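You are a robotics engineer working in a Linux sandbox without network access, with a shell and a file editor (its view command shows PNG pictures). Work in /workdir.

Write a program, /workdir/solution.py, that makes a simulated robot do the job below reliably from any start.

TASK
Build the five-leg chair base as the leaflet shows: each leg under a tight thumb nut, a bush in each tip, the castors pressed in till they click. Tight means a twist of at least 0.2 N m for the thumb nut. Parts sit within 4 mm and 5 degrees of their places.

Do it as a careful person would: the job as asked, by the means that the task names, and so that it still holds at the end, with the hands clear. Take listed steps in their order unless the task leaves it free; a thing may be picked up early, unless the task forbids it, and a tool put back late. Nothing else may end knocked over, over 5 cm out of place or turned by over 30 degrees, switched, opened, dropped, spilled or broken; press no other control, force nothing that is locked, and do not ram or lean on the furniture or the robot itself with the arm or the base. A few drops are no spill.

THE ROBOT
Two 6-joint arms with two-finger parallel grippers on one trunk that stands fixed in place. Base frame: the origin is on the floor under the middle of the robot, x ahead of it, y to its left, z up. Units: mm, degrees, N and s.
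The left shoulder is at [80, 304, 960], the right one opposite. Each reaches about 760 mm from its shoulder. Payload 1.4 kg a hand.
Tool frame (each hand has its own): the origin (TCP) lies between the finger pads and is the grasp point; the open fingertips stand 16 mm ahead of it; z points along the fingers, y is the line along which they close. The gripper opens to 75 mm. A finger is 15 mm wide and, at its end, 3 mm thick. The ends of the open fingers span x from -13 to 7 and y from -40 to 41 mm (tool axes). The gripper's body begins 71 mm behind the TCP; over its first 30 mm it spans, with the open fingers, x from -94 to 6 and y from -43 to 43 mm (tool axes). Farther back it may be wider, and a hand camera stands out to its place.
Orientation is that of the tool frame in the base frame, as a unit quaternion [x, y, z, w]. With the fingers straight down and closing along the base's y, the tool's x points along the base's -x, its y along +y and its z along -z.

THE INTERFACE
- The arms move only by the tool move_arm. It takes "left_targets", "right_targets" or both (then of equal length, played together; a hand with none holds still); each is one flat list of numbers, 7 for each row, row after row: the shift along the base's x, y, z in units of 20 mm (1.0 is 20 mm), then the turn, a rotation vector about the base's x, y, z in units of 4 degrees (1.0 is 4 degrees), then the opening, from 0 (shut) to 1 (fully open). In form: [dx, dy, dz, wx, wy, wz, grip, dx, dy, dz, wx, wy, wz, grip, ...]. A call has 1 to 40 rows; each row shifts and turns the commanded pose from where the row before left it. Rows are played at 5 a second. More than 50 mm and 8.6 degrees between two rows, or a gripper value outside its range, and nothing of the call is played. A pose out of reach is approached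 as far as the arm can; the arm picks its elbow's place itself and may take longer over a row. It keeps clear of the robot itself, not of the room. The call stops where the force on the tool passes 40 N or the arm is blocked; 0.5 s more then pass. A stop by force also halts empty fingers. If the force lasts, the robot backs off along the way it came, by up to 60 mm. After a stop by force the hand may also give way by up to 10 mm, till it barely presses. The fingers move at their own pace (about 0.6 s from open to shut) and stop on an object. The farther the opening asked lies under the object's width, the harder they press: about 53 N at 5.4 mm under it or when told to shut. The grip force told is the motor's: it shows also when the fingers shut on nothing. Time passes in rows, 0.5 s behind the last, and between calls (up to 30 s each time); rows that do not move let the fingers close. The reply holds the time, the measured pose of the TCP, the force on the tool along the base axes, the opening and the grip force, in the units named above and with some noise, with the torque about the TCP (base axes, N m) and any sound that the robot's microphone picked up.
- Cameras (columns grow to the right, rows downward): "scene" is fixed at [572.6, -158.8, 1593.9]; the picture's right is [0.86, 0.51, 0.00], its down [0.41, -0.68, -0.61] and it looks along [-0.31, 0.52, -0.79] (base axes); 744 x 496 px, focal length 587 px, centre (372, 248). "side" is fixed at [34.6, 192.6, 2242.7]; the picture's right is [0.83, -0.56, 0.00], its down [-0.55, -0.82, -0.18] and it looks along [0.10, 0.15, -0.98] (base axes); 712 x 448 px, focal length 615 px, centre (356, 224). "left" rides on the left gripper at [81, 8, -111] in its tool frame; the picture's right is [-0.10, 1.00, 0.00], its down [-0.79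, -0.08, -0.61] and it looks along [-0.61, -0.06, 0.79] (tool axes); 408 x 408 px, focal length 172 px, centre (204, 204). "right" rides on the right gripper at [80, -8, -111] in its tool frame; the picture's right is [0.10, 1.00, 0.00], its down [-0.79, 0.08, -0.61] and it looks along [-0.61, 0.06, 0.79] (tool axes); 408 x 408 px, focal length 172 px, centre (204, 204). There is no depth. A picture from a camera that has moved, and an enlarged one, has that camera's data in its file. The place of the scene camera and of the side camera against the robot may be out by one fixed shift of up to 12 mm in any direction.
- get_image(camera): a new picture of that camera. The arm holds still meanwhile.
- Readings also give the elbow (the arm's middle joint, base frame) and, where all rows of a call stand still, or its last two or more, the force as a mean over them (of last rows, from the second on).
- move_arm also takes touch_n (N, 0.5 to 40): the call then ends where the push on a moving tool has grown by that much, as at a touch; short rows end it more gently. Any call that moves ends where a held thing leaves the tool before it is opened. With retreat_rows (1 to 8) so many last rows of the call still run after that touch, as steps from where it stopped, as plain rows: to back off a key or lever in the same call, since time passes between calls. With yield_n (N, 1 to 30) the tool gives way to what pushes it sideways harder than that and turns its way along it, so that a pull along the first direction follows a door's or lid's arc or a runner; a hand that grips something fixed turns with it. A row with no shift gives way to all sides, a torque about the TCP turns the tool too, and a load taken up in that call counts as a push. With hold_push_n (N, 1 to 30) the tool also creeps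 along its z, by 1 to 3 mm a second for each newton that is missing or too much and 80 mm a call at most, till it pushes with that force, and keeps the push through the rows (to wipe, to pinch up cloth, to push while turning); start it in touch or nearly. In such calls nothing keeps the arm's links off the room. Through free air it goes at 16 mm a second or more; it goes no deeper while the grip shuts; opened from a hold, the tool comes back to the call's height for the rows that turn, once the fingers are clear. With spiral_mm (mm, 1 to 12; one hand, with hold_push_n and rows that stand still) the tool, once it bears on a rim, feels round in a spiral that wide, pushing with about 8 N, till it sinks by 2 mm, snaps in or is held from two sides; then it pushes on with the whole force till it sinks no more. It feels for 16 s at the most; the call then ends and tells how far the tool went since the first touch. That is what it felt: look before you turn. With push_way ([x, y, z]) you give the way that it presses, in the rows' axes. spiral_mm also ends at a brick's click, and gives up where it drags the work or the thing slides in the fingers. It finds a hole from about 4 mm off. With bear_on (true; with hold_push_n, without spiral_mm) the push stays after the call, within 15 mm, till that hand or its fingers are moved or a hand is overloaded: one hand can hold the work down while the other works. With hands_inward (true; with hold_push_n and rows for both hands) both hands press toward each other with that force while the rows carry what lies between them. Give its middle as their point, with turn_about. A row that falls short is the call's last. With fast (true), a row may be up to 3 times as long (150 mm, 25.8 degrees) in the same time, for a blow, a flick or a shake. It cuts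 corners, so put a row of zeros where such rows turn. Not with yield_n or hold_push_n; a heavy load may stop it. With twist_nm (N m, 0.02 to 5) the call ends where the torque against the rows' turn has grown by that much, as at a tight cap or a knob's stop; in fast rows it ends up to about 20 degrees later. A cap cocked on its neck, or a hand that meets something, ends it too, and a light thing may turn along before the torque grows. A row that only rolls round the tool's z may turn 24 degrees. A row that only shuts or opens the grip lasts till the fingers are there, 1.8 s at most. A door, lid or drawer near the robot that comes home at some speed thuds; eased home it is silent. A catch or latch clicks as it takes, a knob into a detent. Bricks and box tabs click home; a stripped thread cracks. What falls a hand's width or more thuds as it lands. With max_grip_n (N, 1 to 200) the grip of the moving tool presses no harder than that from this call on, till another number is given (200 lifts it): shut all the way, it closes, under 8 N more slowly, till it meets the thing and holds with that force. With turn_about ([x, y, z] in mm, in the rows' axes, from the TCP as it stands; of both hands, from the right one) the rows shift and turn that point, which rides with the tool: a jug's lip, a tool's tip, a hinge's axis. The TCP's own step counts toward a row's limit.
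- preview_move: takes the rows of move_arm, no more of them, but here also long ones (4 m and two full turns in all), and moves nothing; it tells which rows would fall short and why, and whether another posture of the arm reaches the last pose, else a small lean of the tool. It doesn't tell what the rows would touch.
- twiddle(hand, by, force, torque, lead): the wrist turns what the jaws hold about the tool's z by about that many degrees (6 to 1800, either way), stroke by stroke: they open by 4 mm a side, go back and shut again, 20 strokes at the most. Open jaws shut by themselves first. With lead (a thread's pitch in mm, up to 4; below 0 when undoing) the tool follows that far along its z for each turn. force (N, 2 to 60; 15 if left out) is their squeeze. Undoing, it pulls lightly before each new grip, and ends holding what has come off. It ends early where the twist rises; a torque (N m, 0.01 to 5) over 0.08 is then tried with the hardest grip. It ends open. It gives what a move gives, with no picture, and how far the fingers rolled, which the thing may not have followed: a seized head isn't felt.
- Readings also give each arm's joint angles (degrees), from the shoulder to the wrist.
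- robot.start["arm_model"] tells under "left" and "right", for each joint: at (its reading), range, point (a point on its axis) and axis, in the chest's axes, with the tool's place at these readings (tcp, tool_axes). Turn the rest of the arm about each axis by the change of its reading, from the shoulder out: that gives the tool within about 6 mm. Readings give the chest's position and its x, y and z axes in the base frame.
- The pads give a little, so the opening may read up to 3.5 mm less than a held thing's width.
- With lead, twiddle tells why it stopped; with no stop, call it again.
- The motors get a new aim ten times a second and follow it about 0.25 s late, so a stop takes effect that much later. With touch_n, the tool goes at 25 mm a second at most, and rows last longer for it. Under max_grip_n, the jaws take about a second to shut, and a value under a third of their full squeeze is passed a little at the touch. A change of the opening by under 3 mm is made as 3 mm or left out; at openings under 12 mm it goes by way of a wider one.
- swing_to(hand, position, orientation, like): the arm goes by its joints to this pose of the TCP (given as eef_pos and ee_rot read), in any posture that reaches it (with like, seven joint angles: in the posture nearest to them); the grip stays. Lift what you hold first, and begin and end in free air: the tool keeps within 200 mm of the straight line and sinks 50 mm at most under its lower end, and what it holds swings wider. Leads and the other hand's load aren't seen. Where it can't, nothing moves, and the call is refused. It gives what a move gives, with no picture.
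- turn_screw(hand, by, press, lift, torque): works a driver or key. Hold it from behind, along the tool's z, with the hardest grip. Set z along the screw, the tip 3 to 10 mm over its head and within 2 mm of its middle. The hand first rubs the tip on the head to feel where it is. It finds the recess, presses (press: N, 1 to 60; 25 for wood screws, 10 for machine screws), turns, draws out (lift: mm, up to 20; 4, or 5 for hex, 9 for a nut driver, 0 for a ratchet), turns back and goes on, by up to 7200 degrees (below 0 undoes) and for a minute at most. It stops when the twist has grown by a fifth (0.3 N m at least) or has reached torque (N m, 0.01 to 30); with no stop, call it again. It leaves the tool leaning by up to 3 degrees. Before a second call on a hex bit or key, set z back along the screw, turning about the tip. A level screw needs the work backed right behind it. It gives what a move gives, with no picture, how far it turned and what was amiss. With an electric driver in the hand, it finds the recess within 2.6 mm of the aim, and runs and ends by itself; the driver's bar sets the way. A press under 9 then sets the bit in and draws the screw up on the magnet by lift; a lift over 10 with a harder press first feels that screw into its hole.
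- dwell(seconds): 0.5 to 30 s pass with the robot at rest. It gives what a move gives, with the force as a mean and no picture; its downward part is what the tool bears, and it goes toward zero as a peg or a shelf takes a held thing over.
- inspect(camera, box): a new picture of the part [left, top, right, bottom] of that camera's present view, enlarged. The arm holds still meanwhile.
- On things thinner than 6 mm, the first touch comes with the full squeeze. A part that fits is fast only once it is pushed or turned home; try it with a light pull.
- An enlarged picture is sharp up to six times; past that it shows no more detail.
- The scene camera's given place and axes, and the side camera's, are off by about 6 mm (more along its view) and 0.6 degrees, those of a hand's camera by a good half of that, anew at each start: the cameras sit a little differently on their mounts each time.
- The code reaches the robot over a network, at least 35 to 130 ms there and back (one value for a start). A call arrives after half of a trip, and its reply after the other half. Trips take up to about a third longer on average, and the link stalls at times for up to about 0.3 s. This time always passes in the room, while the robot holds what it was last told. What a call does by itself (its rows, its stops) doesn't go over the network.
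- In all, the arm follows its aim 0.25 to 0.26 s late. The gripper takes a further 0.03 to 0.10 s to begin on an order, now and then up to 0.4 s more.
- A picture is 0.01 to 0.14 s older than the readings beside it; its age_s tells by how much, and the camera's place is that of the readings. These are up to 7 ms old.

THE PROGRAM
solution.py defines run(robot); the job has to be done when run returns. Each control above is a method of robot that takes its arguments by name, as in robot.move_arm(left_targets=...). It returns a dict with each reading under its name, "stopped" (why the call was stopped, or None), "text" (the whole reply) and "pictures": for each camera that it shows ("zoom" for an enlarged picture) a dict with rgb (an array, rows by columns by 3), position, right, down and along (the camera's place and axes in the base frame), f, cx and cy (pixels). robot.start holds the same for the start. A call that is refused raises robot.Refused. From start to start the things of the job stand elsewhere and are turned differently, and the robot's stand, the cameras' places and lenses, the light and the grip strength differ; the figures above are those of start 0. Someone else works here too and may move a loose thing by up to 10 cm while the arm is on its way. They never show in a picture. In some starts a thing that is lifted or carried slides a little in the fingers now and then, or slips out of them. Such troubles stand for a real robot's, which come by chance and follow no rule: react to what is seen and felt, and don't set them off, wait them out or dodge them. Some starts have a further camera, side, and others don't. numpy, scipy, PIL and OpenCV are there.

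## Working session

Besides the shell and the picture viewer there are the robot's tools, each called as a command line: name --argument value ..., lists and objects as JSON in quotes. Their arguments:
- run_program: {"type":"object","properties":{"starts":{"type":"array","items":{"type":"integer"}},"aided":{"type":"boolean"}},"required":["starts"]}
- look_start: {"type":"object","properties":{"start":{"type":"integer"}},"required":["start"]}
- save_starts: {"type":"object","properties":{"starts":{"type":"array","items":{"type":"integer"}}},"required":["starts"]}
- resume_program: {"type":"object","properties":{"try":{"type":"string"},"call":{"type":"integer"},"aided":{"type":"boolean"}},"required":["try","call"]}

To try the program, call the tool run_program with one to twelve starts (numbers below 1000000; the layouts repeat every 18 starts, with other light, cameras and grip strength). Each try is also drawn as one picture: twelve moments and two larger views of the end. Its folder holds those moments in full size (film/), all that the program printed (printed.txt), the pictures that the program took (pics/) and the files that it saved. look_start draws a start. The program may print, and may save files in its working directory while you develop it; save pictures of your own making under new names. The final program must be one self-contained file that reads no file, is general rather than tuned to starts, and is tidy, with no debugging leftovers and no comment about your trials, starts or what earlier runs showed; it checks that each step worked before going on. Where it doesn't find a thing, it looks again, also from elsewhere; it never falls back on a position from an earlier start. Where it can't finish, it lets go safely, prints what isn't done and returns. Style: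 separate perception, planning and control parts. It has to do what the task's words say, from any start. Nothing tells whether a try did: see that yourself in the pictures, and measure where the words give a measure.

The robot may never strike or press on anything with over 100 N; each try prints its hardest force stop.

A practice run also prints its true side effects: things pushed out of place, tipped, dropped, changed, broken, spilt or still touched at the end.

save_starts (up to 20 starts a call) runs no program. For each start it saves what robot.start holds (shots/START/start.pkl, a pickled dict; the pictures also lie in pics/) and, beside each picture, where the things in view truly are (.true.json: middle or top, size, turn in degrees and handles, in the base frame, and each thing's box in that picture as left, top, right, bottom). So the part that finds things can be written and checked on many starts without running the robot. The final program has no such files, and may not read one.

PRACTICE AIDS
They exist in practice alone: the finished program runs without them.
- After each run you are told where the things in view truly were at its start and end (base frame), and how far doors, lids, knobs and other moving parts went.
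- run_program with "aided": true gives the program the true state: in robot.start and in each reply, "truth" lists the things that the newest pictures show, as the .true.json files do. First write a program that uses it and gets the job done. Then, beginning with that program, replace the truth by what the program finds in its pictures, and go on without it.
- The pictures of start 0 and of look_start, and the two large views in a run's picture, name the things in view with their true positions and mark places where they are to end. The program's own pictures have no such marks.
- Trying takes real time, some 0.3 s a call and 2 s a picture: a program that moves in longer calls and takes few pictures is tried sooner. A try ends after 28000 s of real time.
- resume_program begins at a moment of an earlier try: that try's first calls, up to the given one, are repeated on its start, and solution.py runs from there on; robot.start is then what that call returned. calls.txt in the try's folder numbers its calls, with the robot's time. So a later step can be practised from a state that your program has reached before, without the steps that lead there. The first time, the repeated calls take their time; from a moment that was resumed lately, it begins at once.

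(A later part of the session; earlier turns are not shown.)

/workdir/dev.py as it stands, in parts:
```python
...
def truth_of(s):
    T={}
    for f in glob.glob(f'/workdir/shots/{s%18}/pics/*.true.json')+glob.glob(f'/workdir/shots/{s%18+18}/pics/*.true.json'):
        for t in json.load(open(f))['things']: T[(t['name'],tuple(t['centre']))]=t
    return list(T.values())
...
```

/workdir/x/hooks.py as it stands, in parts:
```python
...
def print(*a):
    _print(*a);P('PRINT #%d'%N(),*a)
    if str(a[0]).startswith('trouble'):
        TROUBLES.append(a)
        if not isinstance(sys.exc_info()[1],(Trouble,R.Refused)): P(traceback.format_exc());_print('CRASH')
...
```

run_program --starts '[126,128,132,134,136,139,140,142,143]'

```text
start 126: the program ran to its end; ended at 2632 s after 1218 calls; force stops 0; side effects: none; picture: runs/060_start126/film.png
truly, at the start (base frame, mm): base hub middle [241.0, 523.0, 779.0], turned -45.0 degrees; base leg middle [-105.0, 664.0, 760.0], turned -45.0 degrees; castor bush middle [343.0, 187.0, 760.0], turned -45.0 degrees; base leg middle [-74.0, 743.0, 760.0], turned -40.0 degrees; castor bush middle [467.0, 316.0, 760.0], turned -121.0 degrees; base leg middle [-15.0, 755.0, 760.0], turned -45.0 degrees; castor bush middle [441.0, 258.0, 760.0], turned -156.0 degrees; base leg middle [30.0, 800.0, 760.0], turned -45.0 degrees; castor bush middle [555.0, 477.0, 760.0], turned 115.0 degrees; base leg middle [76.0, 845.0, 760.0], turned -45.0 degrees; castor bush middle [462.0, 378.0, 760.0], turned 104.0 degrees; thumb nut middle [301.0, 230.0, 757.0], turned -45.0 degrees; braked castor middle [383.0, 83.0, 773.0], turned 125.0 degrees; thumb nut middle [354.0, 283.0, 757.0], turned -45.0 degrees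; braked castor middle [457.0, 202.0, 788.0], turned 45.0 degrees; thumb nut middle [408.0, 337.0, 757.0], turned -45.0 degrees
truly, at the end (base frame, mm): base hub middle [187.0, 636.0, 779.0], turned -43.0 degrees; base leg middle [253.0, 540.0, 786.0], turned -62.0 degrees; castor bush middle [27.0, 725.0, 792.0], turned -83.0 degrees; base leg middle [114.0, 557.0, 786.0], turned -133.0 degrees; castor bush middle [285.0, 480.0, 792.0], turned 112.0 degrees; base leg middle [89.0, 695.0, 786.0], turned 154.0 degrees; castor bush middle [221.0, 830.0, 792.0], turned -45.0 degrees; base leg middle [312.0, 666.0, 786.0], turned 10.0 degrees; base leg middle [211.0, 762.0, 786.0], turned 82.0 degrees; castor bush middle [380.0, 678.0, 792.0], turned 33.0 degrees; thumb nut middle [143.0, 669.0, 805.0], turned -172.0 degrees; braked castor middle [58.0, 497.0, 818.0], turned -134.0 degrees; thumb nut middle [156.0, 603.0, 805.0], turned -145.0 degrees; braked castor middle [292.0, 468.0, 818.0], turned -61.0 degrees; thumb nut middle [253.0, 656.0, 805.0], turned -149.0 degrees; braked castor middle [14.0, 731.0, 818.0], turned 154.0 degrees
trouble at 250 s: the leg is not where it was
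trouble at 1335 s: the nut is not where it was
trouble at 1365 s: the nut is not where it was
trouble at 2442 s: the hand met something on its way down

start 128: the program ran to its end; ended at 3009 s after 1340 calls; force stops 0; side effects: none; picture: runs/060_start128/film.png
truly, at the start (base frame, mm): base hub middle [490.0, 200.0, 779.0], turned -90.0 degrees; base leg middle [345.0, 544.0, 760.0], turned -90.0 degrees; castor bush middle [303.0, -97.0, 760.0], turned -64.0 degrees; base leg middle [409.0, 544.0, 760.0], turned -90.0 degrees; castor bush middle [442.0, -122.0, 760.0], turned 122.0 degrees; base leg middle [473.0, 544.0, 760.0], turned -90.0 degrees; castor bush middle [483.0, -99.0, 760.0], turned -1.0 degrees; base leg middle [537.0, 544.0, 760.0], turned -90.0 degrees; castor bush middle [721.0, -126.0, 751.0], turned -5.0 degrees; base leg middle [619.0, 524.0, 760.0], turned -79.0 degrees; castor bush middle [659.0, -113.0, 760.0], turned 157.0 degrees; thumb nut middle [343.0, -41.0, 757.0], turned 128.0 degrees; braked castor middle [263.0, -369.0, 762.0], turned 173.0 degrees; thumb nut middle [408.0, -38.0, 757.0], turned -60.0 degrees; braked castor middle [416.0, -180.0, 788.0], turned 0.0 degrees; thumb nut middle [502.0, -26.0, 757.0], turned -1.0 degrees
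truly, at the end (base frame, mm): base hub middle [449.0, 249.0, 779.0], turned -89.0 degrees; base leg middle [426.0, 135.0, 786.0], turned -107.0 degrees; castor bush middle [400.0, 427.0, 792.0], turned -99.0 degrees; base leg middle [343.0, 247.0, 786.0], turned -179.0 degrees; castor bush middle [274.0, 246.0, 792.0], turned 36.0 degrees; base leg middle [422.0, 362.0, 786.0], turned 109.0 degrees; castor bush middle [406.0, 70.0, 792.0], turned -146.0 degrees; base leg middle [556.0, 320.0, 786.0], turned 37.0 degrees; castor bush middle [616.0, 141.0, 792.0], turned 71.0 degrees; base leg middle [560.0, 181.0, 786.0], turned -35.0 degrees; castor bush middle [612.0, 361.0, 792.0], turned 87.0 degrees; thumb nut middle [509.0, 216.0, 805.0], turned -9.0 degrees; braked castor middle [260.0, 246.0, 818.0], turned 180.0 degrees; thumb nut middle [404.0, 248.0, 805.0], turned -11.0 degrees; braked castor middle [401.0, 56.0, 818.0], turned -108.0 degrees; thumb nut middle [508.0, 284.0, 805.0], turned 100.0 degrees
trouble at 2197 s: the hand met something on its way down
trouble at 2234 s: the bush is not where it was
trouble at 2531 s: the castor does not show in the fingers

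start 132: the program ran to its end; ended at 4277 s after 2028 calls; force stops 0; side effects: none; picture: runs/060_start132/film.png
truly, at the start (base frame, mm): base hub middle [490.0, 250.0, 779.0], turned -90.0 degrees; base leg middle [345.0, 594.0, 760.0], turned -90.0 degrees; castor bush middle [325.0, -60.0, 760.0], turned -90.0 degrees; base leg middle [409.0, 594.0, 760.0], turned -90.0 degrees; castor bush middle [660.0, -149.0, 760.0], turned 172.0 degrees; base leg middle [473.0, 594.0, 760.0], turned -90.0 degrees; castor bush middle [429.0, -74.0, 760.0], turned 45.0 degrees; base leg middle [537.0, 594.0, 760.0], turned -90.0 degrees; castor bush middle [553.0, -60.0, 760.0], turned -90.0 degrees; base leg middle [601.0, 594.0, 760.0], turned -90.0 degrees; castor bush middle [511.0, -72.0, 760.0], turned -23.0 degrees; thumb nut middle [325.0, 0.0, 757.0], turned -90.0 degrees; braked castor middle [296.0, -175.0, 773.0], turned 5.0 degrees; thumb nut middle [411.0, 16.0, 757.0], turned -17.0 degrees; braked castor middle [416.0, -130.0, 788.0], turned 0.0 degrees; thumb nut middle [462.0, 4.0, 757.0], turned 40.0 degrees
truly, at the end (base frame, mm): base hub middle [435.0, 301.0, 779.0], turned -93.0 degrees; base leg middle [405.0, 189.0, 786.0], turned -111.0 degrees; base leg middle [328.0, 306.0, 786.0], turned 177.0 degrees; castor bush middle [625.0, -152.0, 760.0], turned 174.0 degrees; base leg middle [417.0, 415.0, 786.0], turned 105.0 degrees; castor bush middle [260.0, 310.0, 792.0], turned -39.0 degrees; base leg middle [547.0, 364.0, 786.0], turned 32.0 degrees; castor bush middle [606.0, 401.0, 792.0], turned -43.0 degrees; base leg middle [540.0, 226.0, 786.0], turned -39.0 degrees; castor bush middle [594.0, 183.0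, 792.0], turned 33.0 degrees; thumb nut middle [390.0, 303.0, 805.0], turned -63.0 degrees; braked castor middle [262.0, -161.0, 773.0], turned 3.0 degrees; thumb nut middle [427.0, 246.0, 805.0], turned 39.0 degrees; braked castor middle [618.0, 409.0, 818.0], turned 32.0 degrees; thumb nut middle [496.0, 332.0, 805.0], turned 60.0 degrees; braked castor middle [605.0, 174.0, 818.0], turned -40.0 degrees
trouble at 1653 s: the hand met something on its way down
trouble at 1677 s: the hand met something on its way down
trouble at 1756 s: the nut did not follow the fingers
trouble at 1806 s: the bush is not where it was
trouble at 2506 s: the bush does not sit at its place
trouble at 2831 s: the castor does not come up
trouble at 2882 s: the castor does not come up
trouble at 3042 s: the castor does not come up
not done: 1 of the 5 places lack their nut
not done: 1 of the 5 places lack their bush
not done: 1 of the 5 places lack their castor

start 134: the program ran to its end; ended at 2983 s after 1398 calls; force stops 0; side effects: none; picture: runs/060_start134/film.png
truly, at the start (base frame, mm): base hub middle [490.0, 200.0, 779.0], turned -90.0 degrees; base leg middle [408.0, 427.0, 760.0], turned -1.0 degrees; castor bush middle [306.0, -81.0, 760.0], turned -18.0 degrees; base leg middle [349.0, 530.0, 760.0], turned 40.0 degrees; castor bush middle [367.0, -85.0, 760.0], turned 49.0 degrees; base leg middle [473.0, 544.0, 760.0], turned -90.0 degrees; castor bush middle [477.0, -109.0, 760.0], turned -99.0 degrees; base leg middle [537.0, 544.0, 760.0], turned -90.0 degrees; castor bush middle [719.0, -149.0, 750.0], turned -73.0 degrees; base leg middle [618.0, 568.0, 760.0], turned 78.0 degrees; castor bush middle [684.0, -40.0, 760.0],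 turned 95.0 degrees; thumb nut middle [294.0, -38.0, 757.0], turned 144.0 degrees; braked castor middle [270.0, -132.0, 760.0], turned 86.0 degrees; thumb nut middle [426.0, -40.0, 757.0], turned -52.0 degrees; braked castor middle [414.0, -178.0, 788.0], turned 10.0 degrees; thumb nut middle [489.0, -42.0, 757.0], turned 14.0 degrees
truly, at the end (base frame, mm): base hub middle [429.0, 213.0, 779.0], turned -90.0 degrees; base leg middle [537.0, 282.0, 786.0], turned 36.0 degrees; castor bush middle [382.0, 35.0, 792.0], turned -179.0 degrees; base leg middle [404.0, 100.0, 786.0], turned -108.0 degrees; castor bush middle [385.0, 393.0, 792.0], turned -55.0 degrees; base leg middle [322.0, 215.0, 786.0], turned 179.0 degrees; castor bush middle [592.0, 101.0, 792.0], turned -90.0 degrees; base leg middle [406.0, 327.0, 786.0], turned 108.0 degrees; castor bush middle [593.0, 322.0, 792.0], turned -73.0 degrees; base leg middle [537.0, 142.0, 786.0], turned -37.0 degrees; castor bush middle [253.0, 215.0, 792.0], turned -179.0 degrees; thumb nut middle [383.0, 214.0, 805.0], turned 164.0 degrees; braked castor middle [603.0, 93.0, 818.0], turned -36.0 degrees; thumb nut middle [423.0, 158.0, 805.0], turned -38.0 degrees; braked castor middle [378.0, 21.0, 818.0], turned -108.0 degrees; thumb nut middle [424.0, 268.0, 805.0], turned 34.0 degrees
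trouble at 393 s: the leg does not sit at its place
trouble at 427 s: the leg is not where it was
trouble at 2218 s: the bush does not find its way in

start 136: the program ran to its end; ended at 3985 s after 1889 calls; force stops 0; side effects: none; picture: runs/060_start136/film.png
truly, at the start (base frame, mm): base hub middle [490.0, 250.0, 779.0], turned -90.0 degrees; base leg middle [345.0, 594.0, 760.0], turned -90.0 degrees; castor bush middle [349.0, -53.0, 760.0], turned -78.0 degrees; base leg middle [409.0, 594.0, 760.0], turned -90.0 degrees; castor bush middle [409.0, -80.0, 760.0], turned 124.0 degrees; base leg middle [473.0, 594.0, 760.0], turned -90.0 degrees; castor bush middle [477.0, -60.0, 760.0], turned -90.0 degrees; base leg middle [537.0, 594.0, 760.0], turned -90.0 degrees; castor bush middle [528.0, -60.0, 760.0], turned -61.0 degrees; base leg middle [595.0, 621.0, 760.0], turned -92.0 degrees; castor bush middle [759.0, -92.0, 751.0], turned -40.0 degrees; thumb nut middle [325.0, 0.0, 757.0], turned -90.0 degrees; braked castor middle [461.0, -210.0, 770.0], turned 64.0 degrees; thumb nut middle [376.0, 6.0, 757.0], turned -55.0 degrees; braked castor middle [416.0, -130.0, 788.0], turned 0.0 degrees; thumb nut middle [455.0, -13.0, 757.0], turned -31.0 degrees
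truly, at the end (base frame, mm): base hub middle [466.0, 265.0, 779.0], turned -91.0 degrees; base leg middle [440.0, 153.0, 786.0], turned -109.0 degrees; castor bush middle [422.0, 444.0, 792.0], turned -168.0 degrees; base leg middle [359.0, 266.0, 786.0], turned 179.0 degrees; castor bush middle [418.0, 88.0, 792.0], turned -36.0 degrees; base leg middle [442.0, 378.0, 786.0], turned 108.0 degrees; castor bush middle [291.0, 267.0, 792.0], turned -172.0 degrees; base leg middle [575.0, 332.0, 786.0], turned 34.0 degrees; castor bush middle [632.0, 371.0, 792.0], turned -38.0 degrees; base leg middle [573.0, 193.0, 786.0], turned -38.0 degrees; castor bush middle [712.0, -115.0, 751.0], turned -18.0 degrees; thumb nut middle [526.0, 298.0, 805.0], turned 143.0 degrees; braked castor middle [444.0, -219.0, 761.0], turned 41.0 degrees; thumb nut middle [420.0, 265.0, 805.0], turned 158.0 degrees; braked castor middle [413.0, 75.0, 818.0], turned -109.0 degrees; thumb nut middle [460.0, 210.0, 805.0], turned -4.0 degrees
trouble at 1996 s: the bush did not follow the fingers
not done: 1 of the 5 places lack their bush
not done: 1 of the 5 places lack their castor

start 139: the program ran to its end; ended at 4070 s after 1916 calls; force stops 0; side effects: none; picture: runs/060_start139/film.png
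truly, at the start (base frame, mm): base hub middle [490.0, 200.0, 779.0], turned -90.0 degrees; base leg middle [345.0, 544.0, 760.0], turned -90.0 degrees; castor bush middle [325.0, -110.0, 760.0], turned -90.0 degrees; base leg middle [409.0, 544.0, 760.0], turned -90.0 degrees; castor bush middle [434.0, -86.0, 760.0], turned 12.0 degrees; base leg middle [473.0, 544.0, 760.0], turned -90.0 degrees; castor bush middle [477.0, -110.0, 760.0], turned -90.0 degrees; base leg middle [537.0, 544.0, 760.0], turned -90.0 degrees; castor bush middle [714.0, -100.0, 750.0], turned 102.0 degrees; base leg middle [601.0, 544.0, 760.0], turned -90.0 degrees; castor bush middle [656.0, -73.0, 760.0], turned -178.0 degrees; thumb nut middle [305.0, -58.0, 757.0], turned 47.0 degrees; braked castor middle [327.0, -318.0, 762.0], turned -102.0 degrees; thumb nut middle [384.0, -39.0, 757.0], turned -130.0 degrees; braked castor middle [403.0, -158.0, 783.0], turned -106.0 degrees; thumb nut middle [505.0, -31.0, 757.0], turned 71.0 degrees
truly, at the end (base frame, mm): base hub middle [420.0, 259.0, 779.0], turned -90.0 degrees; base leg middle [395.0, 146.0, 786.0], turned -109.0 degrees; castor bush middle [375.0, 438.0, 792.0], turned -11.0 degrees; base leg middle [314.0, 260.0, 786.0], turned 179.0 degrees; castor bush middle [245.0, 261.0, 792.0], turned -75.0 degrees; base leg middle [396.0, 372.0, 786.0], turned 108.0 degrees; castor bush middle [585.0, 367.0, 792.0], turned -37.0 degrees; base leg middle [529.0, 328.0, 786.0], turned 35.0 degrees; castor bush middle [714.0, -100.0, 750.0], turned 102.0 degrees; base leg middle [528.0, 189.0, 786.0], turned -37.0 degrees; castor bush middle [583.0, 147.0, 792.0], turned 95.0 degrees; thumb nut middle [480.0, 293.0,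 805.0], turned 84.0 degrees; braked castor middle [231.0, 261.0, 818.0], turned 178.0 degrees; thumb nut middle [479.0, 225.0, 805.0], turned -120.0 degrees; braked castor middle [597.0, 375.0, 818.0], turned 35.0 degrees; thumb nut middle [375.0, 260.0, 805.0], turned -1.0 degrees
trouble at 652 s: the hand met something on its way down
trouble at 2427 s: the bush does not sit at its place
trouble at 2559 s: the bush does not sit at its place
not done: 1 of the 5 places lack their nut
not done: 1 of the 5 places lack their bush
not done: 1 of the 5 places lack their castor

start 140: the program ran to its end; ended at 3309 s after 1507 calls; force stops 2, the hardest at 40 N; side effects: none; picture: runs/060_start140/film.png
truly, at the start (base frame, mm): base hub middle [490.0, 200.0, 779.0], turned -90.0 degrees; base leg middle [345.0, 544.0, 760.0], turned -90.0 degrees; castor bush middle [310.0, -109.0, 760.0], turned -117.0 degrees; base leg middle [409.0, 544.0, 760.0], turned -90.0 degrees; castor bush middle [377.0, -109.0, 760.0], turned 138.0 degrees; base leg middle [473.0, 544.0, 760.0], turned -90.0 degrees; castor bush middle [459.0, -123.0, 760.0], turned -113.0 degrees; base leg middle [553.0, 562.0, 760.0], turned -93.0 degrees; castor bush middle [750.0, -60.0, 751.0], turned -167.0 degrees; base leg middle [601.0, 544.0, 760.0], turned -90.0 degrees; castor bush middle [720.0, 4.0, 750.0], turned 119.0 degrees; thumb nut middle [319.0, -63.0, 757.0], turned -179.0 degrees; braked castor middle [340.0, -180.0, 788.0], turned 0.0 degrees; thumb nut middle [376.0, -60.0, 757.0], turned -33.0 degrees; braked castor middle [416.0, -180.0, 788.0], turned 0.0 degrees; thumb nut middle [444.0, -40.0, 757.0], turned -16.0 degrees
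truly, at the end (base frame, mm): base hub middle [455.0, 251.0, 779.0], turned -91.0 degrees; base leg middle [349.0, 253.0, 786.0], turned 179.0 degrees; castor bush middle [280.0, 254.0, 792.0], turned 179.0 degrees; base leg middle [432.0, 365.0, 786.0], turned 107.0 degrees; castor bush middle [411.0, 431.0, 792.0], turned 35.0 degrees; base leg middle [430.0, 138.0, 786.0], turned -109.0 degrees; base leg middle [564.0, 180.0, 786.0], turned -37.0 degrees; castor bush middle [621.0, 359.0, 792.0], turned 109.0 degrees; base leg middle [564.0, 319.0, 786.0], turned 35.0 degrees; castor bush middle [708.0, -24.0, 750.0], turned -79.0 degrees; thumb nut middle [451.0, 307.0, 805.0], turned -141.0 degrees; braked castor middle [266.0, 254.0, 818.0], turned 180.0 degrees; thumb nut middle [515.0, 217.0, 805.0], turned 40.0 degrees; braked castor middle [407.0, 444.0, 818.0], turned 107.0 degrees; thumb nut middle [515.0, 285.0, 805.0], turned -142.0 degrees; braked castor middle [631.0, 368.0, 818.0], turned 40.0 degrees
trouble at 528 s: the leg is not where it was
trouble at 580 s: the left arm was stopped in row 10 (left hand): the force on the tool passed its limit at 40 N (the readings are from after the stop); the commanded pose is now the measured one
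trouble at 1868 s: the bush is not where it was
trouble at 2174 s: the bush did not follow the fingers
trouble at 3167 s: the castor does not come up
trouble at 3290 s: the left arm was sent out of its reach
trouble at 3294 s: the left arm was sent out of its reach
trouble at 3298 s: the left arm was sent out of its reach
trouble at 3301 s: the left arm was sent out of its reach
trouble at 3305 s: the left arm was sent out of its reach
gave up: the hands do not get clear
not done: 1 of the 5 places lack their bush
not done: 2 of the 5 places lack their castor

start 142: the program ran to its end; ended at 2934 s after 1269 calls; force stops 0; side effects: none; picture: runs/060_start142/film.png
truly, at the start (base frame, mm): base hub middle [540.0, 150.0, 779.0], turned -90.0 degrees; base leg middle [395.0, 494.0, 760.0], turned -90.0 degrees; castor bush middle [375.0, -160.0, 760.0], turned -90.0 degrees; base leg middle [468.0, 473.0, 760.0], turned 95.0 degrees; castor bush middle [429.0, -142.0, 760.0], turned 43.0 degrees; base leg middle [523.0, 494.0, 760.0], turned -90.0 degrees; castor bush middle [530.0, -186.0, 760.0], turned 94.0 degrees; base leg middle [587.0, 494.0, 760.0], turned -90.0 degrees; castor bush middle [694.0, -83.0, 760.0], turned 91.0 degrees; base leg middle [651.0, 494.0, 760.0], turned -90.0 degrees; castor bush middle [653.0, -129.0, 760.0], turned 178.0 degrees; thumb nut middle [375.0, -100.0, 757.0], turned -90.0 degrees; braked castor middle [499.0, -370.0, 762.0], turned -131.0 degrees; thumb nut middle [437.0, -80.0, 757.0], turned 22.0 degrees; braked castor middle [466.0, -230.0, 788.0], turned 0.0 degrees; thumb nut middle [517.0, -95.0, 757.0], turned -58.0 degrees
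truly, at the end (base frame, mm): base hub middle [418.0, 209.0, 779.0], turned -91.0 degrees; base leg middle [396.0, 322.0, 786.0], turned 107.0 degrees; castor bush middle [468.0, -67.0, 760.0], turned 87.0 degrees; base leg middle [393.0, 97.0, 786.0], turned -108.0 degrees; castor bush middle [429.0, -142.0, 760.0], turned 43.0 degrees; base leg middle [527.0, 277.0, 786.0], turned 35.0 degrees; castor bush middle [530.0, -186.0, 760.0], turned 94.0 degrees; base leg middle [526.0, 137.0, 786.0], turned -37.0 degrees; castor bush middle [694.0, -83.0, 760.0], turned 94.0 degrees; base leg middle [312.0, 210.0, 786.0], turned 179.0 degrees; castor bush middle [653.0, -129.0, 760.0], turned 178.0 degrees; thumb nut middle [413.0, 264.0, 805.0], turned -131.0 degrees; braked castor middle [499.0, -370.0, 762.0], turned -131.0 degrees; thumb nut middle [477.0, 174.0, 805.0], turned -99.0 degrees; braked castor middle [465.0, -231.0, 788.0], turned -1.0 degrees; thumb nut middle [478.0, 242.0, 805.0], turned 51.0 degrees
trouble at 532 s: the leg does not sit at its place
trouble at 767 s: the nut slipped out of the fingers
trouble at 1664 s: the hand met something on its way down
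trouble at 1942 s: the nut is not where it was
trouble at 1990 s: the nut is not where it was
trouble at 2032 s: the nut is not where it was
trouble at 2080 s: the nut is not where it was
trouble at 2127 s: the nut is not where it was
trouble at 2173 s: the nut is not where it was
trouble at 2257 s: the nut is not where it was
trouble at 2303 s: the nut is not where it was
trouble at 2352 s: the nut is not where it was
trouble at 2401 s: the nut is not where it was
trouble at 2450 s: the nut is not where it was
trouble at 2496 s: the nut is not where it was
trouble at 2540 s: the nut is not where it was
trouble at 2585 s: the nut is not where it was
trouble at 2627 s: the nut is not where it was
trouble at 2673 s: the nut is not where it was
trouble at 2718 s: the nut is not where it was
trouble at 2762 s: the nut is not where it was
trouble at 2815 s: the hub is not where it was
trouble at 2828 s: the hand met something on its way down
trouble at 2856 s: the hand met something on its way down
trouble at 2872 s: the hand met something on its way down
trouble at 2893 s: the hand met something on its way down
gave up: the hands do not get clear
not done: 1 of the 5 places lack their nut
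not done: 5 of the 5 places lack their bush
not done: 5 of the 5 places lack their castor

start 143: the program ran to its end; ended at 2574 s after 1191 calls; force stops 0; side effects: none; picture: runs/060_start143/film.png
truly, at the start (base frame, mm): base hub middle [392.0, 252.0, 779.0], turned 3.0 degrees; base leg middle [295.0, 594.0, 760.0], turned -90.0 degrees; castor bush middle [242.0, -47.0, 760.0], turned -154.0 degrees; base leg middle [359.0, 594.0, 760.0], turned -90.0 degrees; castor bush middle [351.0, -60.0, 760.0], turned -90.0 degrees; base leg middle [415.0, 589.0, 760.0], turned 80.0 degrees; castor bush middle [439.0, -43.0, 760.0], turned 165.0 degrees; base leg middle [487.0, 594.0, 760.0], turned -90.0 degrees; castor bush middle [704.0, -16.0, 751.0], turned -106.0 degrees; base leg middle [551.0, 594.0, 760.0], turned -90.0 degrees; castor bush middle [548.0, -55.0, 760.0], turned 107.0 degrees; thumb nut middle [288.0, -3.0, 757.0], turned -16.0 degrees; braked castor middle [296.0, -225.0, 762.0], turned -118.0 degrees; thumb nut middle [375.0, 13.0, 757.0], turned -58.0 degrees; braked castor middle [366.0, -130.0, 788.0], turned 0.0 degrees; thumb nut middle [427.0, 0.0, 757.0], turned -90.0 degrees
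truly, at the end (base frame, mm): base hub middle [436.0, 250.0, 779.0], turned -1.0 degrees; base leg middle [368.0, 360.0, 786.0], turned 125.0 degrees; castor bush middle [258.0, 208.0, 792.0], turned 94.0 degrees; base leg middle [323.0, 228.0, 786.0], turned -163.0 degrees; castor bush middle [329.0, 416.0, 792.0], turned -19.0 degrees; base leg middle [507.0, 358.0, 786.0], turned 53.0 degrees; base leg middle [434.0, 144.0, 786.0], turned -91.0 degrees; castor bush middle [548.0, 413.0, 792.0], turned 136.0 degrees; base leg middle [548.0, 224.0, 786.0], turned -20.0 degrees; castor bush middle [613.0, 201.0, 792.0], turned 123.0 degrees; thumb nut middle [403.0, 310.0, 805.0], turned 24.0 degrees; braked castor middle [626.0, 197.0, 818.0], turned -18.0 degrees; thumb nut middle [491.0, 244.0, 805.0], turned -30.0 degrees; braked castor middle [556.0, 424.0, 818.0], turned 54.0 degrees; thumb nut middle [471.0, 309.0, 805.0], turned -20.0 degrees; braked castor middle [432.0, 61.0, 818.0], turned -92.0 degrees
trouble at 2509 s: the castor does not sit at its place
```

```bash
cd /workdir; ls runs/060_start132 runs/060_start132/film; ls runs/060_start132/pics | tail -4; python - <<'E'
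from dev import *
for s in (132,136,139,140,142):
    T=truth_of(s);print(s,s%18,[(t['name'][-4:],[int(v) for v in t['centre']],[int(v) for v in t.get('size',[])]) for t in T if t['centre'][0]>640 and 'leg' not in t['name']])
E
ls -d runs/0[345]*_start* | awk -F'start' '{print $0, $2%18}' | grep -E " (6|10|13|14|16)$" | tr '\n' ';'
```

```text
runs/060_start132:
calls.txt
film
film.png
pics
printed.txt
solution.py

runs/060_start132/film:
00_0s.png
01_86s.png
02_191s.png
03_545s.png
04_941s.png
05_1302s.png
06_1706s.png
07_2271s.png
08_2842s.png
09_3213s.png
10_3759s.png
11_4277s.png
998_left.json
998_left.png
999_zoom.json
999_zoom.png
132 6 [('bush', [660, -149, 760], [24, 23, 22])]
136 10 [('bush', [759, -92, 751], [24, 23, 22])]
139 13 [('bush', [714, -100, 750], [24, 23, 22]), ('bush', [656, -73, 760], [24, 23, 22])]
140 14 [('bush', [750, -60, 751], [24, 23, 22]), ('bush', [720, 4, 750], [24, 23, 22])]
142 16 [('bush', [694, -83, 760], [24, 23, 22]), ('bush', [653, -129, 760], [24, 23, 22])]
runs/033_start16 16;runs/034_start42 6;runs/034_start49 13;runs/034_start52 16;runs/035_start42 6;runs/035_start52 16;runs/036_start52 16;runs/037_start52 16;runs/038_start42 6;runs/038_start49 13;runs/038_start52 16;runs/039_start52 16;runs/044_start60 6;runs/044_start64 10;runs/044_start68 14;runs/045_start68 14;runs/046_start68 14;runs/047_start68 14;runs/048_start68 14;runs/049_start68 14;runs/051_start78 6;runs/051_start82 10;runs/051_start85 13;runs/051_start86 14;runs/051_start88 16;
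```

View /workdir/runs/060_start139/film.png

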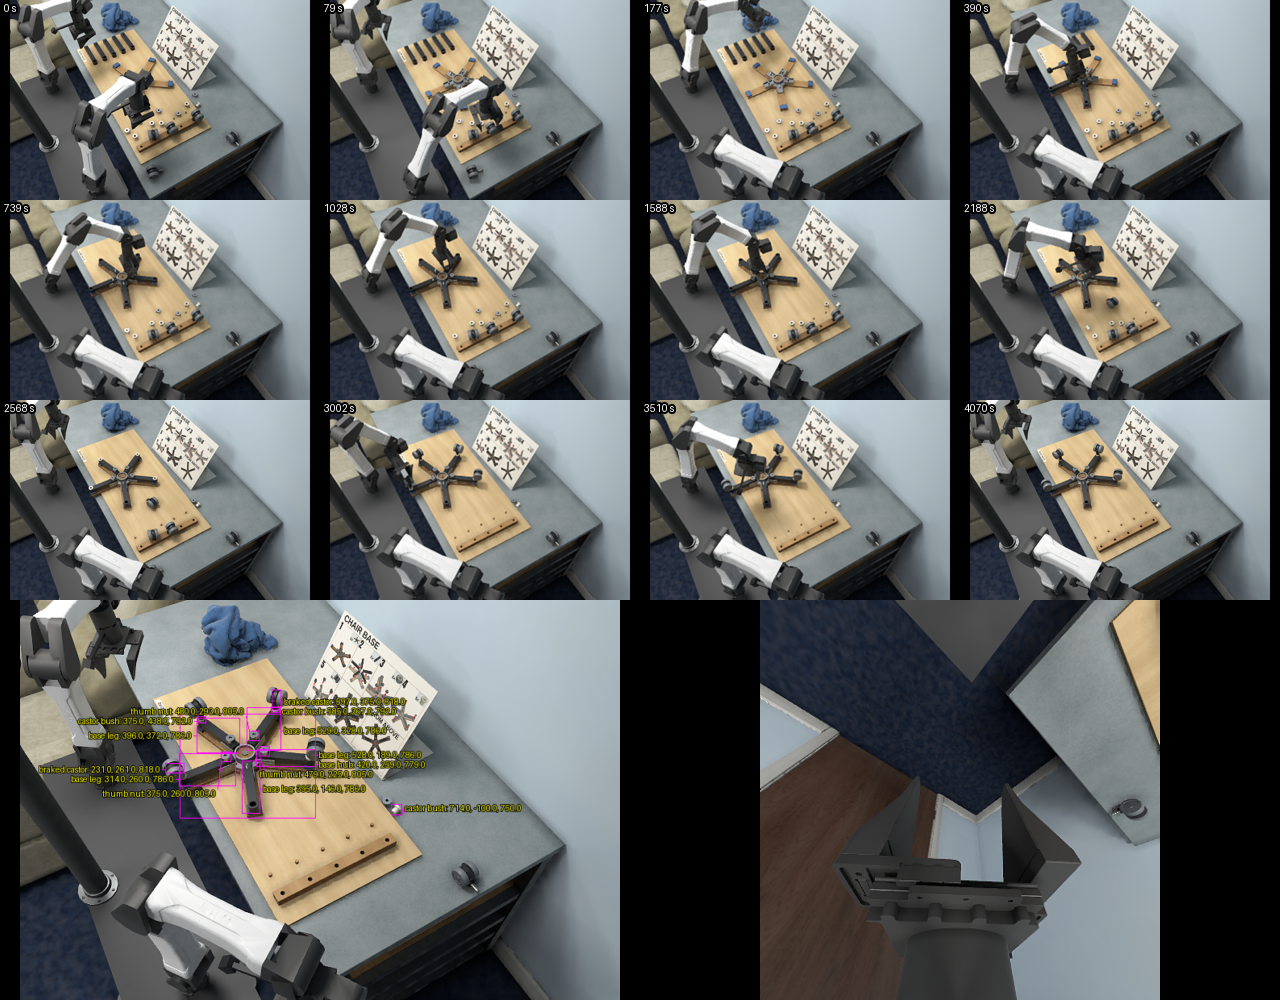

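```bash
cd /workdir && cat m/80_job.py
```

```text
# =============================================================================
# The job
# =============================================================================

class Job:
    """Fits the parts kind by kind, and gets back to a known state after each trouble."""

    MOVES = 30              # at most, for each kind of part
    RETAKES = 5             # of a castor in its seat
    HUB_SHIFTS = 6
    PATIENCE = 6000.0       # s, for the whole job
    SEARCHES = [(300.0, (-30, 30)), (240.0, (-35, 0, 35)), (340.0, (-10, 42))]      # distance and angles aside

    def __init__(self, robot):
        self.robot, self.shop = robot, Workshop(robot)
        self.arms = list(self.shop.arms.values())
        self.scene = self.handler = None
        self.seat = None            # kind and place at which a hand is at work
        self.counts = collections.Counter()

    @property
    def time(self):
        return max(arm.time for arm in self.arms)

    def do(self):
        shop = self.shop
        shop.get_ready()
        self.scene, self.handler = shop.scene, Handler(shop)
        shop.survey(shop.tiles())
        self.place_hub(7)
        self.work()
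        for place in PLACES:
            if ("castor", place) in self.scene.fitted:
                self.seat = "castor", place
                self.attempt(shop.visit, *self.seat)
        self.work()

    def place_hub(self, gain):
        while self.counts["hub"] < self.HUB_SHIFTS and (way := hub_goal(self.scene, gain)) is not None:
            self.counts["hub"] += 1
            self.attempt(self.handler.shift_hub, self.shop.arms["left"], way)

    def work(self):
        """Goes on with the first kind of part that is still wanted somewhere, till there is none.

        A kind that has been given up is tried anew if other parts have been fitted since.
        """
        scene, most = self.scene, -1
        while len(scene.fitted) > most:
            most = len(scene.fitted)
            for kind in ORDER:
                self.counts[kind] = self.counts[kind, "searches"] = 0
            while kinds := [kind for kind in ORDER if scene.open_places(kind) and self.counts[kind] < self.MOVES]:
                self.counts[kinds[0]] += 1
                self.advance(kinds[0])

    def advance(self, kind):
        if self.time > self.PATIENCE:
            raise Trouble("the job takes too long")
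        move = choose_move(self.scene, self.arms, kind, self.scene.open_places(kind))
        if move is None:
            self.search(kind)
        else:
            self.attempt(self.carry_out, move)

    def carry_out(self, move):
        if isinstance(move, Drag):
            return self.handler.drag(move)
        arm, kind = move.arm, move.part.kind
        place = self.scene.place_under(kind, move.part.pose)
        self.seat = None if place is None else (kind, place)
        if self.seat and kind == "castor" and self.counts[self.seat] == self.RETAKES:
            print("not done: a castor is in and has been pressed, but it was not heard to click")
            self.scene.loose.remove(move.part)
            self.scene.fast.add(self.seat)
            return self.scene.fit(move.part, place)
        guesses = self.handler.grasp(move)
        if not guesses:
            return None
        if self.seat:
            self.counts[self.seat] += 1
            return Seating(self.shop, arm, place, arm.load_pose).finish(anyhow=self.counts[self.seat] > 2)
        self.handler.pick_up(arm, guesses)
        move.planner.relief = self.scene.relief()
        place, pose = move.planner.destination(arm)
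        if place is None:
            return self.handler.put_down(arm, pose)
        self.seat, seating = (kind, place), Seating(self.shop, arm, place, pose)
        seating.enter()
        return seating.finish()

    def search(self, kind):
        """Looks into the open seats and over the whole table, each time from elsewhere; at last gives the kind up."""
        number = self.counts[kind, "searches"]
        self.counts[kind, "searches"] += 1
        if number == len(self.SEARCHES):
            self.counts[kind] = self.MOVES
            return
        for arm in self.arms:
            arm.stalls.clear()
        self.place_hub(30)
        for place in self.scene.open_places(kind):
            self.attempt(self.shop.visit, kind, place)
        if self.scene.open_places(kind):
            self.attempt(self.shop.survey, self.shop.tiles(), TILE / 2, *self.SEARCHES[number], True)

    def attempt(self, step, *arguments):
        try:
            step(*arguments)
        except Exception as trouble:
            self.note(trouble)
            self.recover()
        finally:
            self.seat = None

    def note(self, trouble):
        print(f"trouble at {self.time:.0f} s: {trouble}")
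        for arm in self.arms:
            arm.mishaps += [] if arm.venture is None else [arm.venture]

    def recover(self):
        """Frees the hands, and looks again round where they were and at the seat they worked at."""
        shop, scene = self.shop, self.scene
        places = [np.r_[arm.tool[:2, 3], scene.level] for arm in self.arms if arm.side not in shop.parked]
        for _ in range(4):
            try:
                self.clear_hands()
                shop.relocate_board()
                if self.seat:
                    shop.visit(*self.seat)
                for half, distance, asides, thorough in ((130, 330, (-17, 17), False), (170, 300, (-32, 32), True)):
                    if not thorough or scene.lacks_parts():
                        shop.survey(places, half, distance, asides, thorough)
                return
            except Exception as trouble:
                self.note(trouble)
        raise Trouble("the hands do not get clear")

    def clear_hands(self):
        for arm in self.arms:
            if arm.side not in self.shop.parked:
                self.handler.get_clear(arm)

    def finish(self):
        """Leaves the hands empty and out of the way, and tells what is not done."""
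        with contextlib.suppress(Trouble, self.robot.Refused):
            if self.handler:
                self.clear_hands()
        if not any(arm.squeeze > 5 and arm.width > 5 for arm in self.arms):
            with contextlib.suppress(Trouble, self.robot.Refused):
                self.shop.park(*self.arms)
        fitted = collections.Counter(kind for kind, _ in (self.scene.fitted if self.scene else ()))
        for kind in ORDER:
            if fitted[kind] < len(PLACES):
                print(f"not done: {len(PLACES) - fitted[kind]} of the {len(PLACES)} places lack their {kind}")
        for (kind, place), part in self.scene.fitted.items() if self.scene else ():
            if abs(swing := self.scene.swing(kind, place, part.pose)) > 5:
                print(f"not done: a {kind} is in, but turned by {abs(swing):.0f} degrees")


def run(robot):
    job = Job(robot)
    try:
        job.do()
    except Exception as trouble:
        print(f"gave up: {trouble}")
    job.finish()
```

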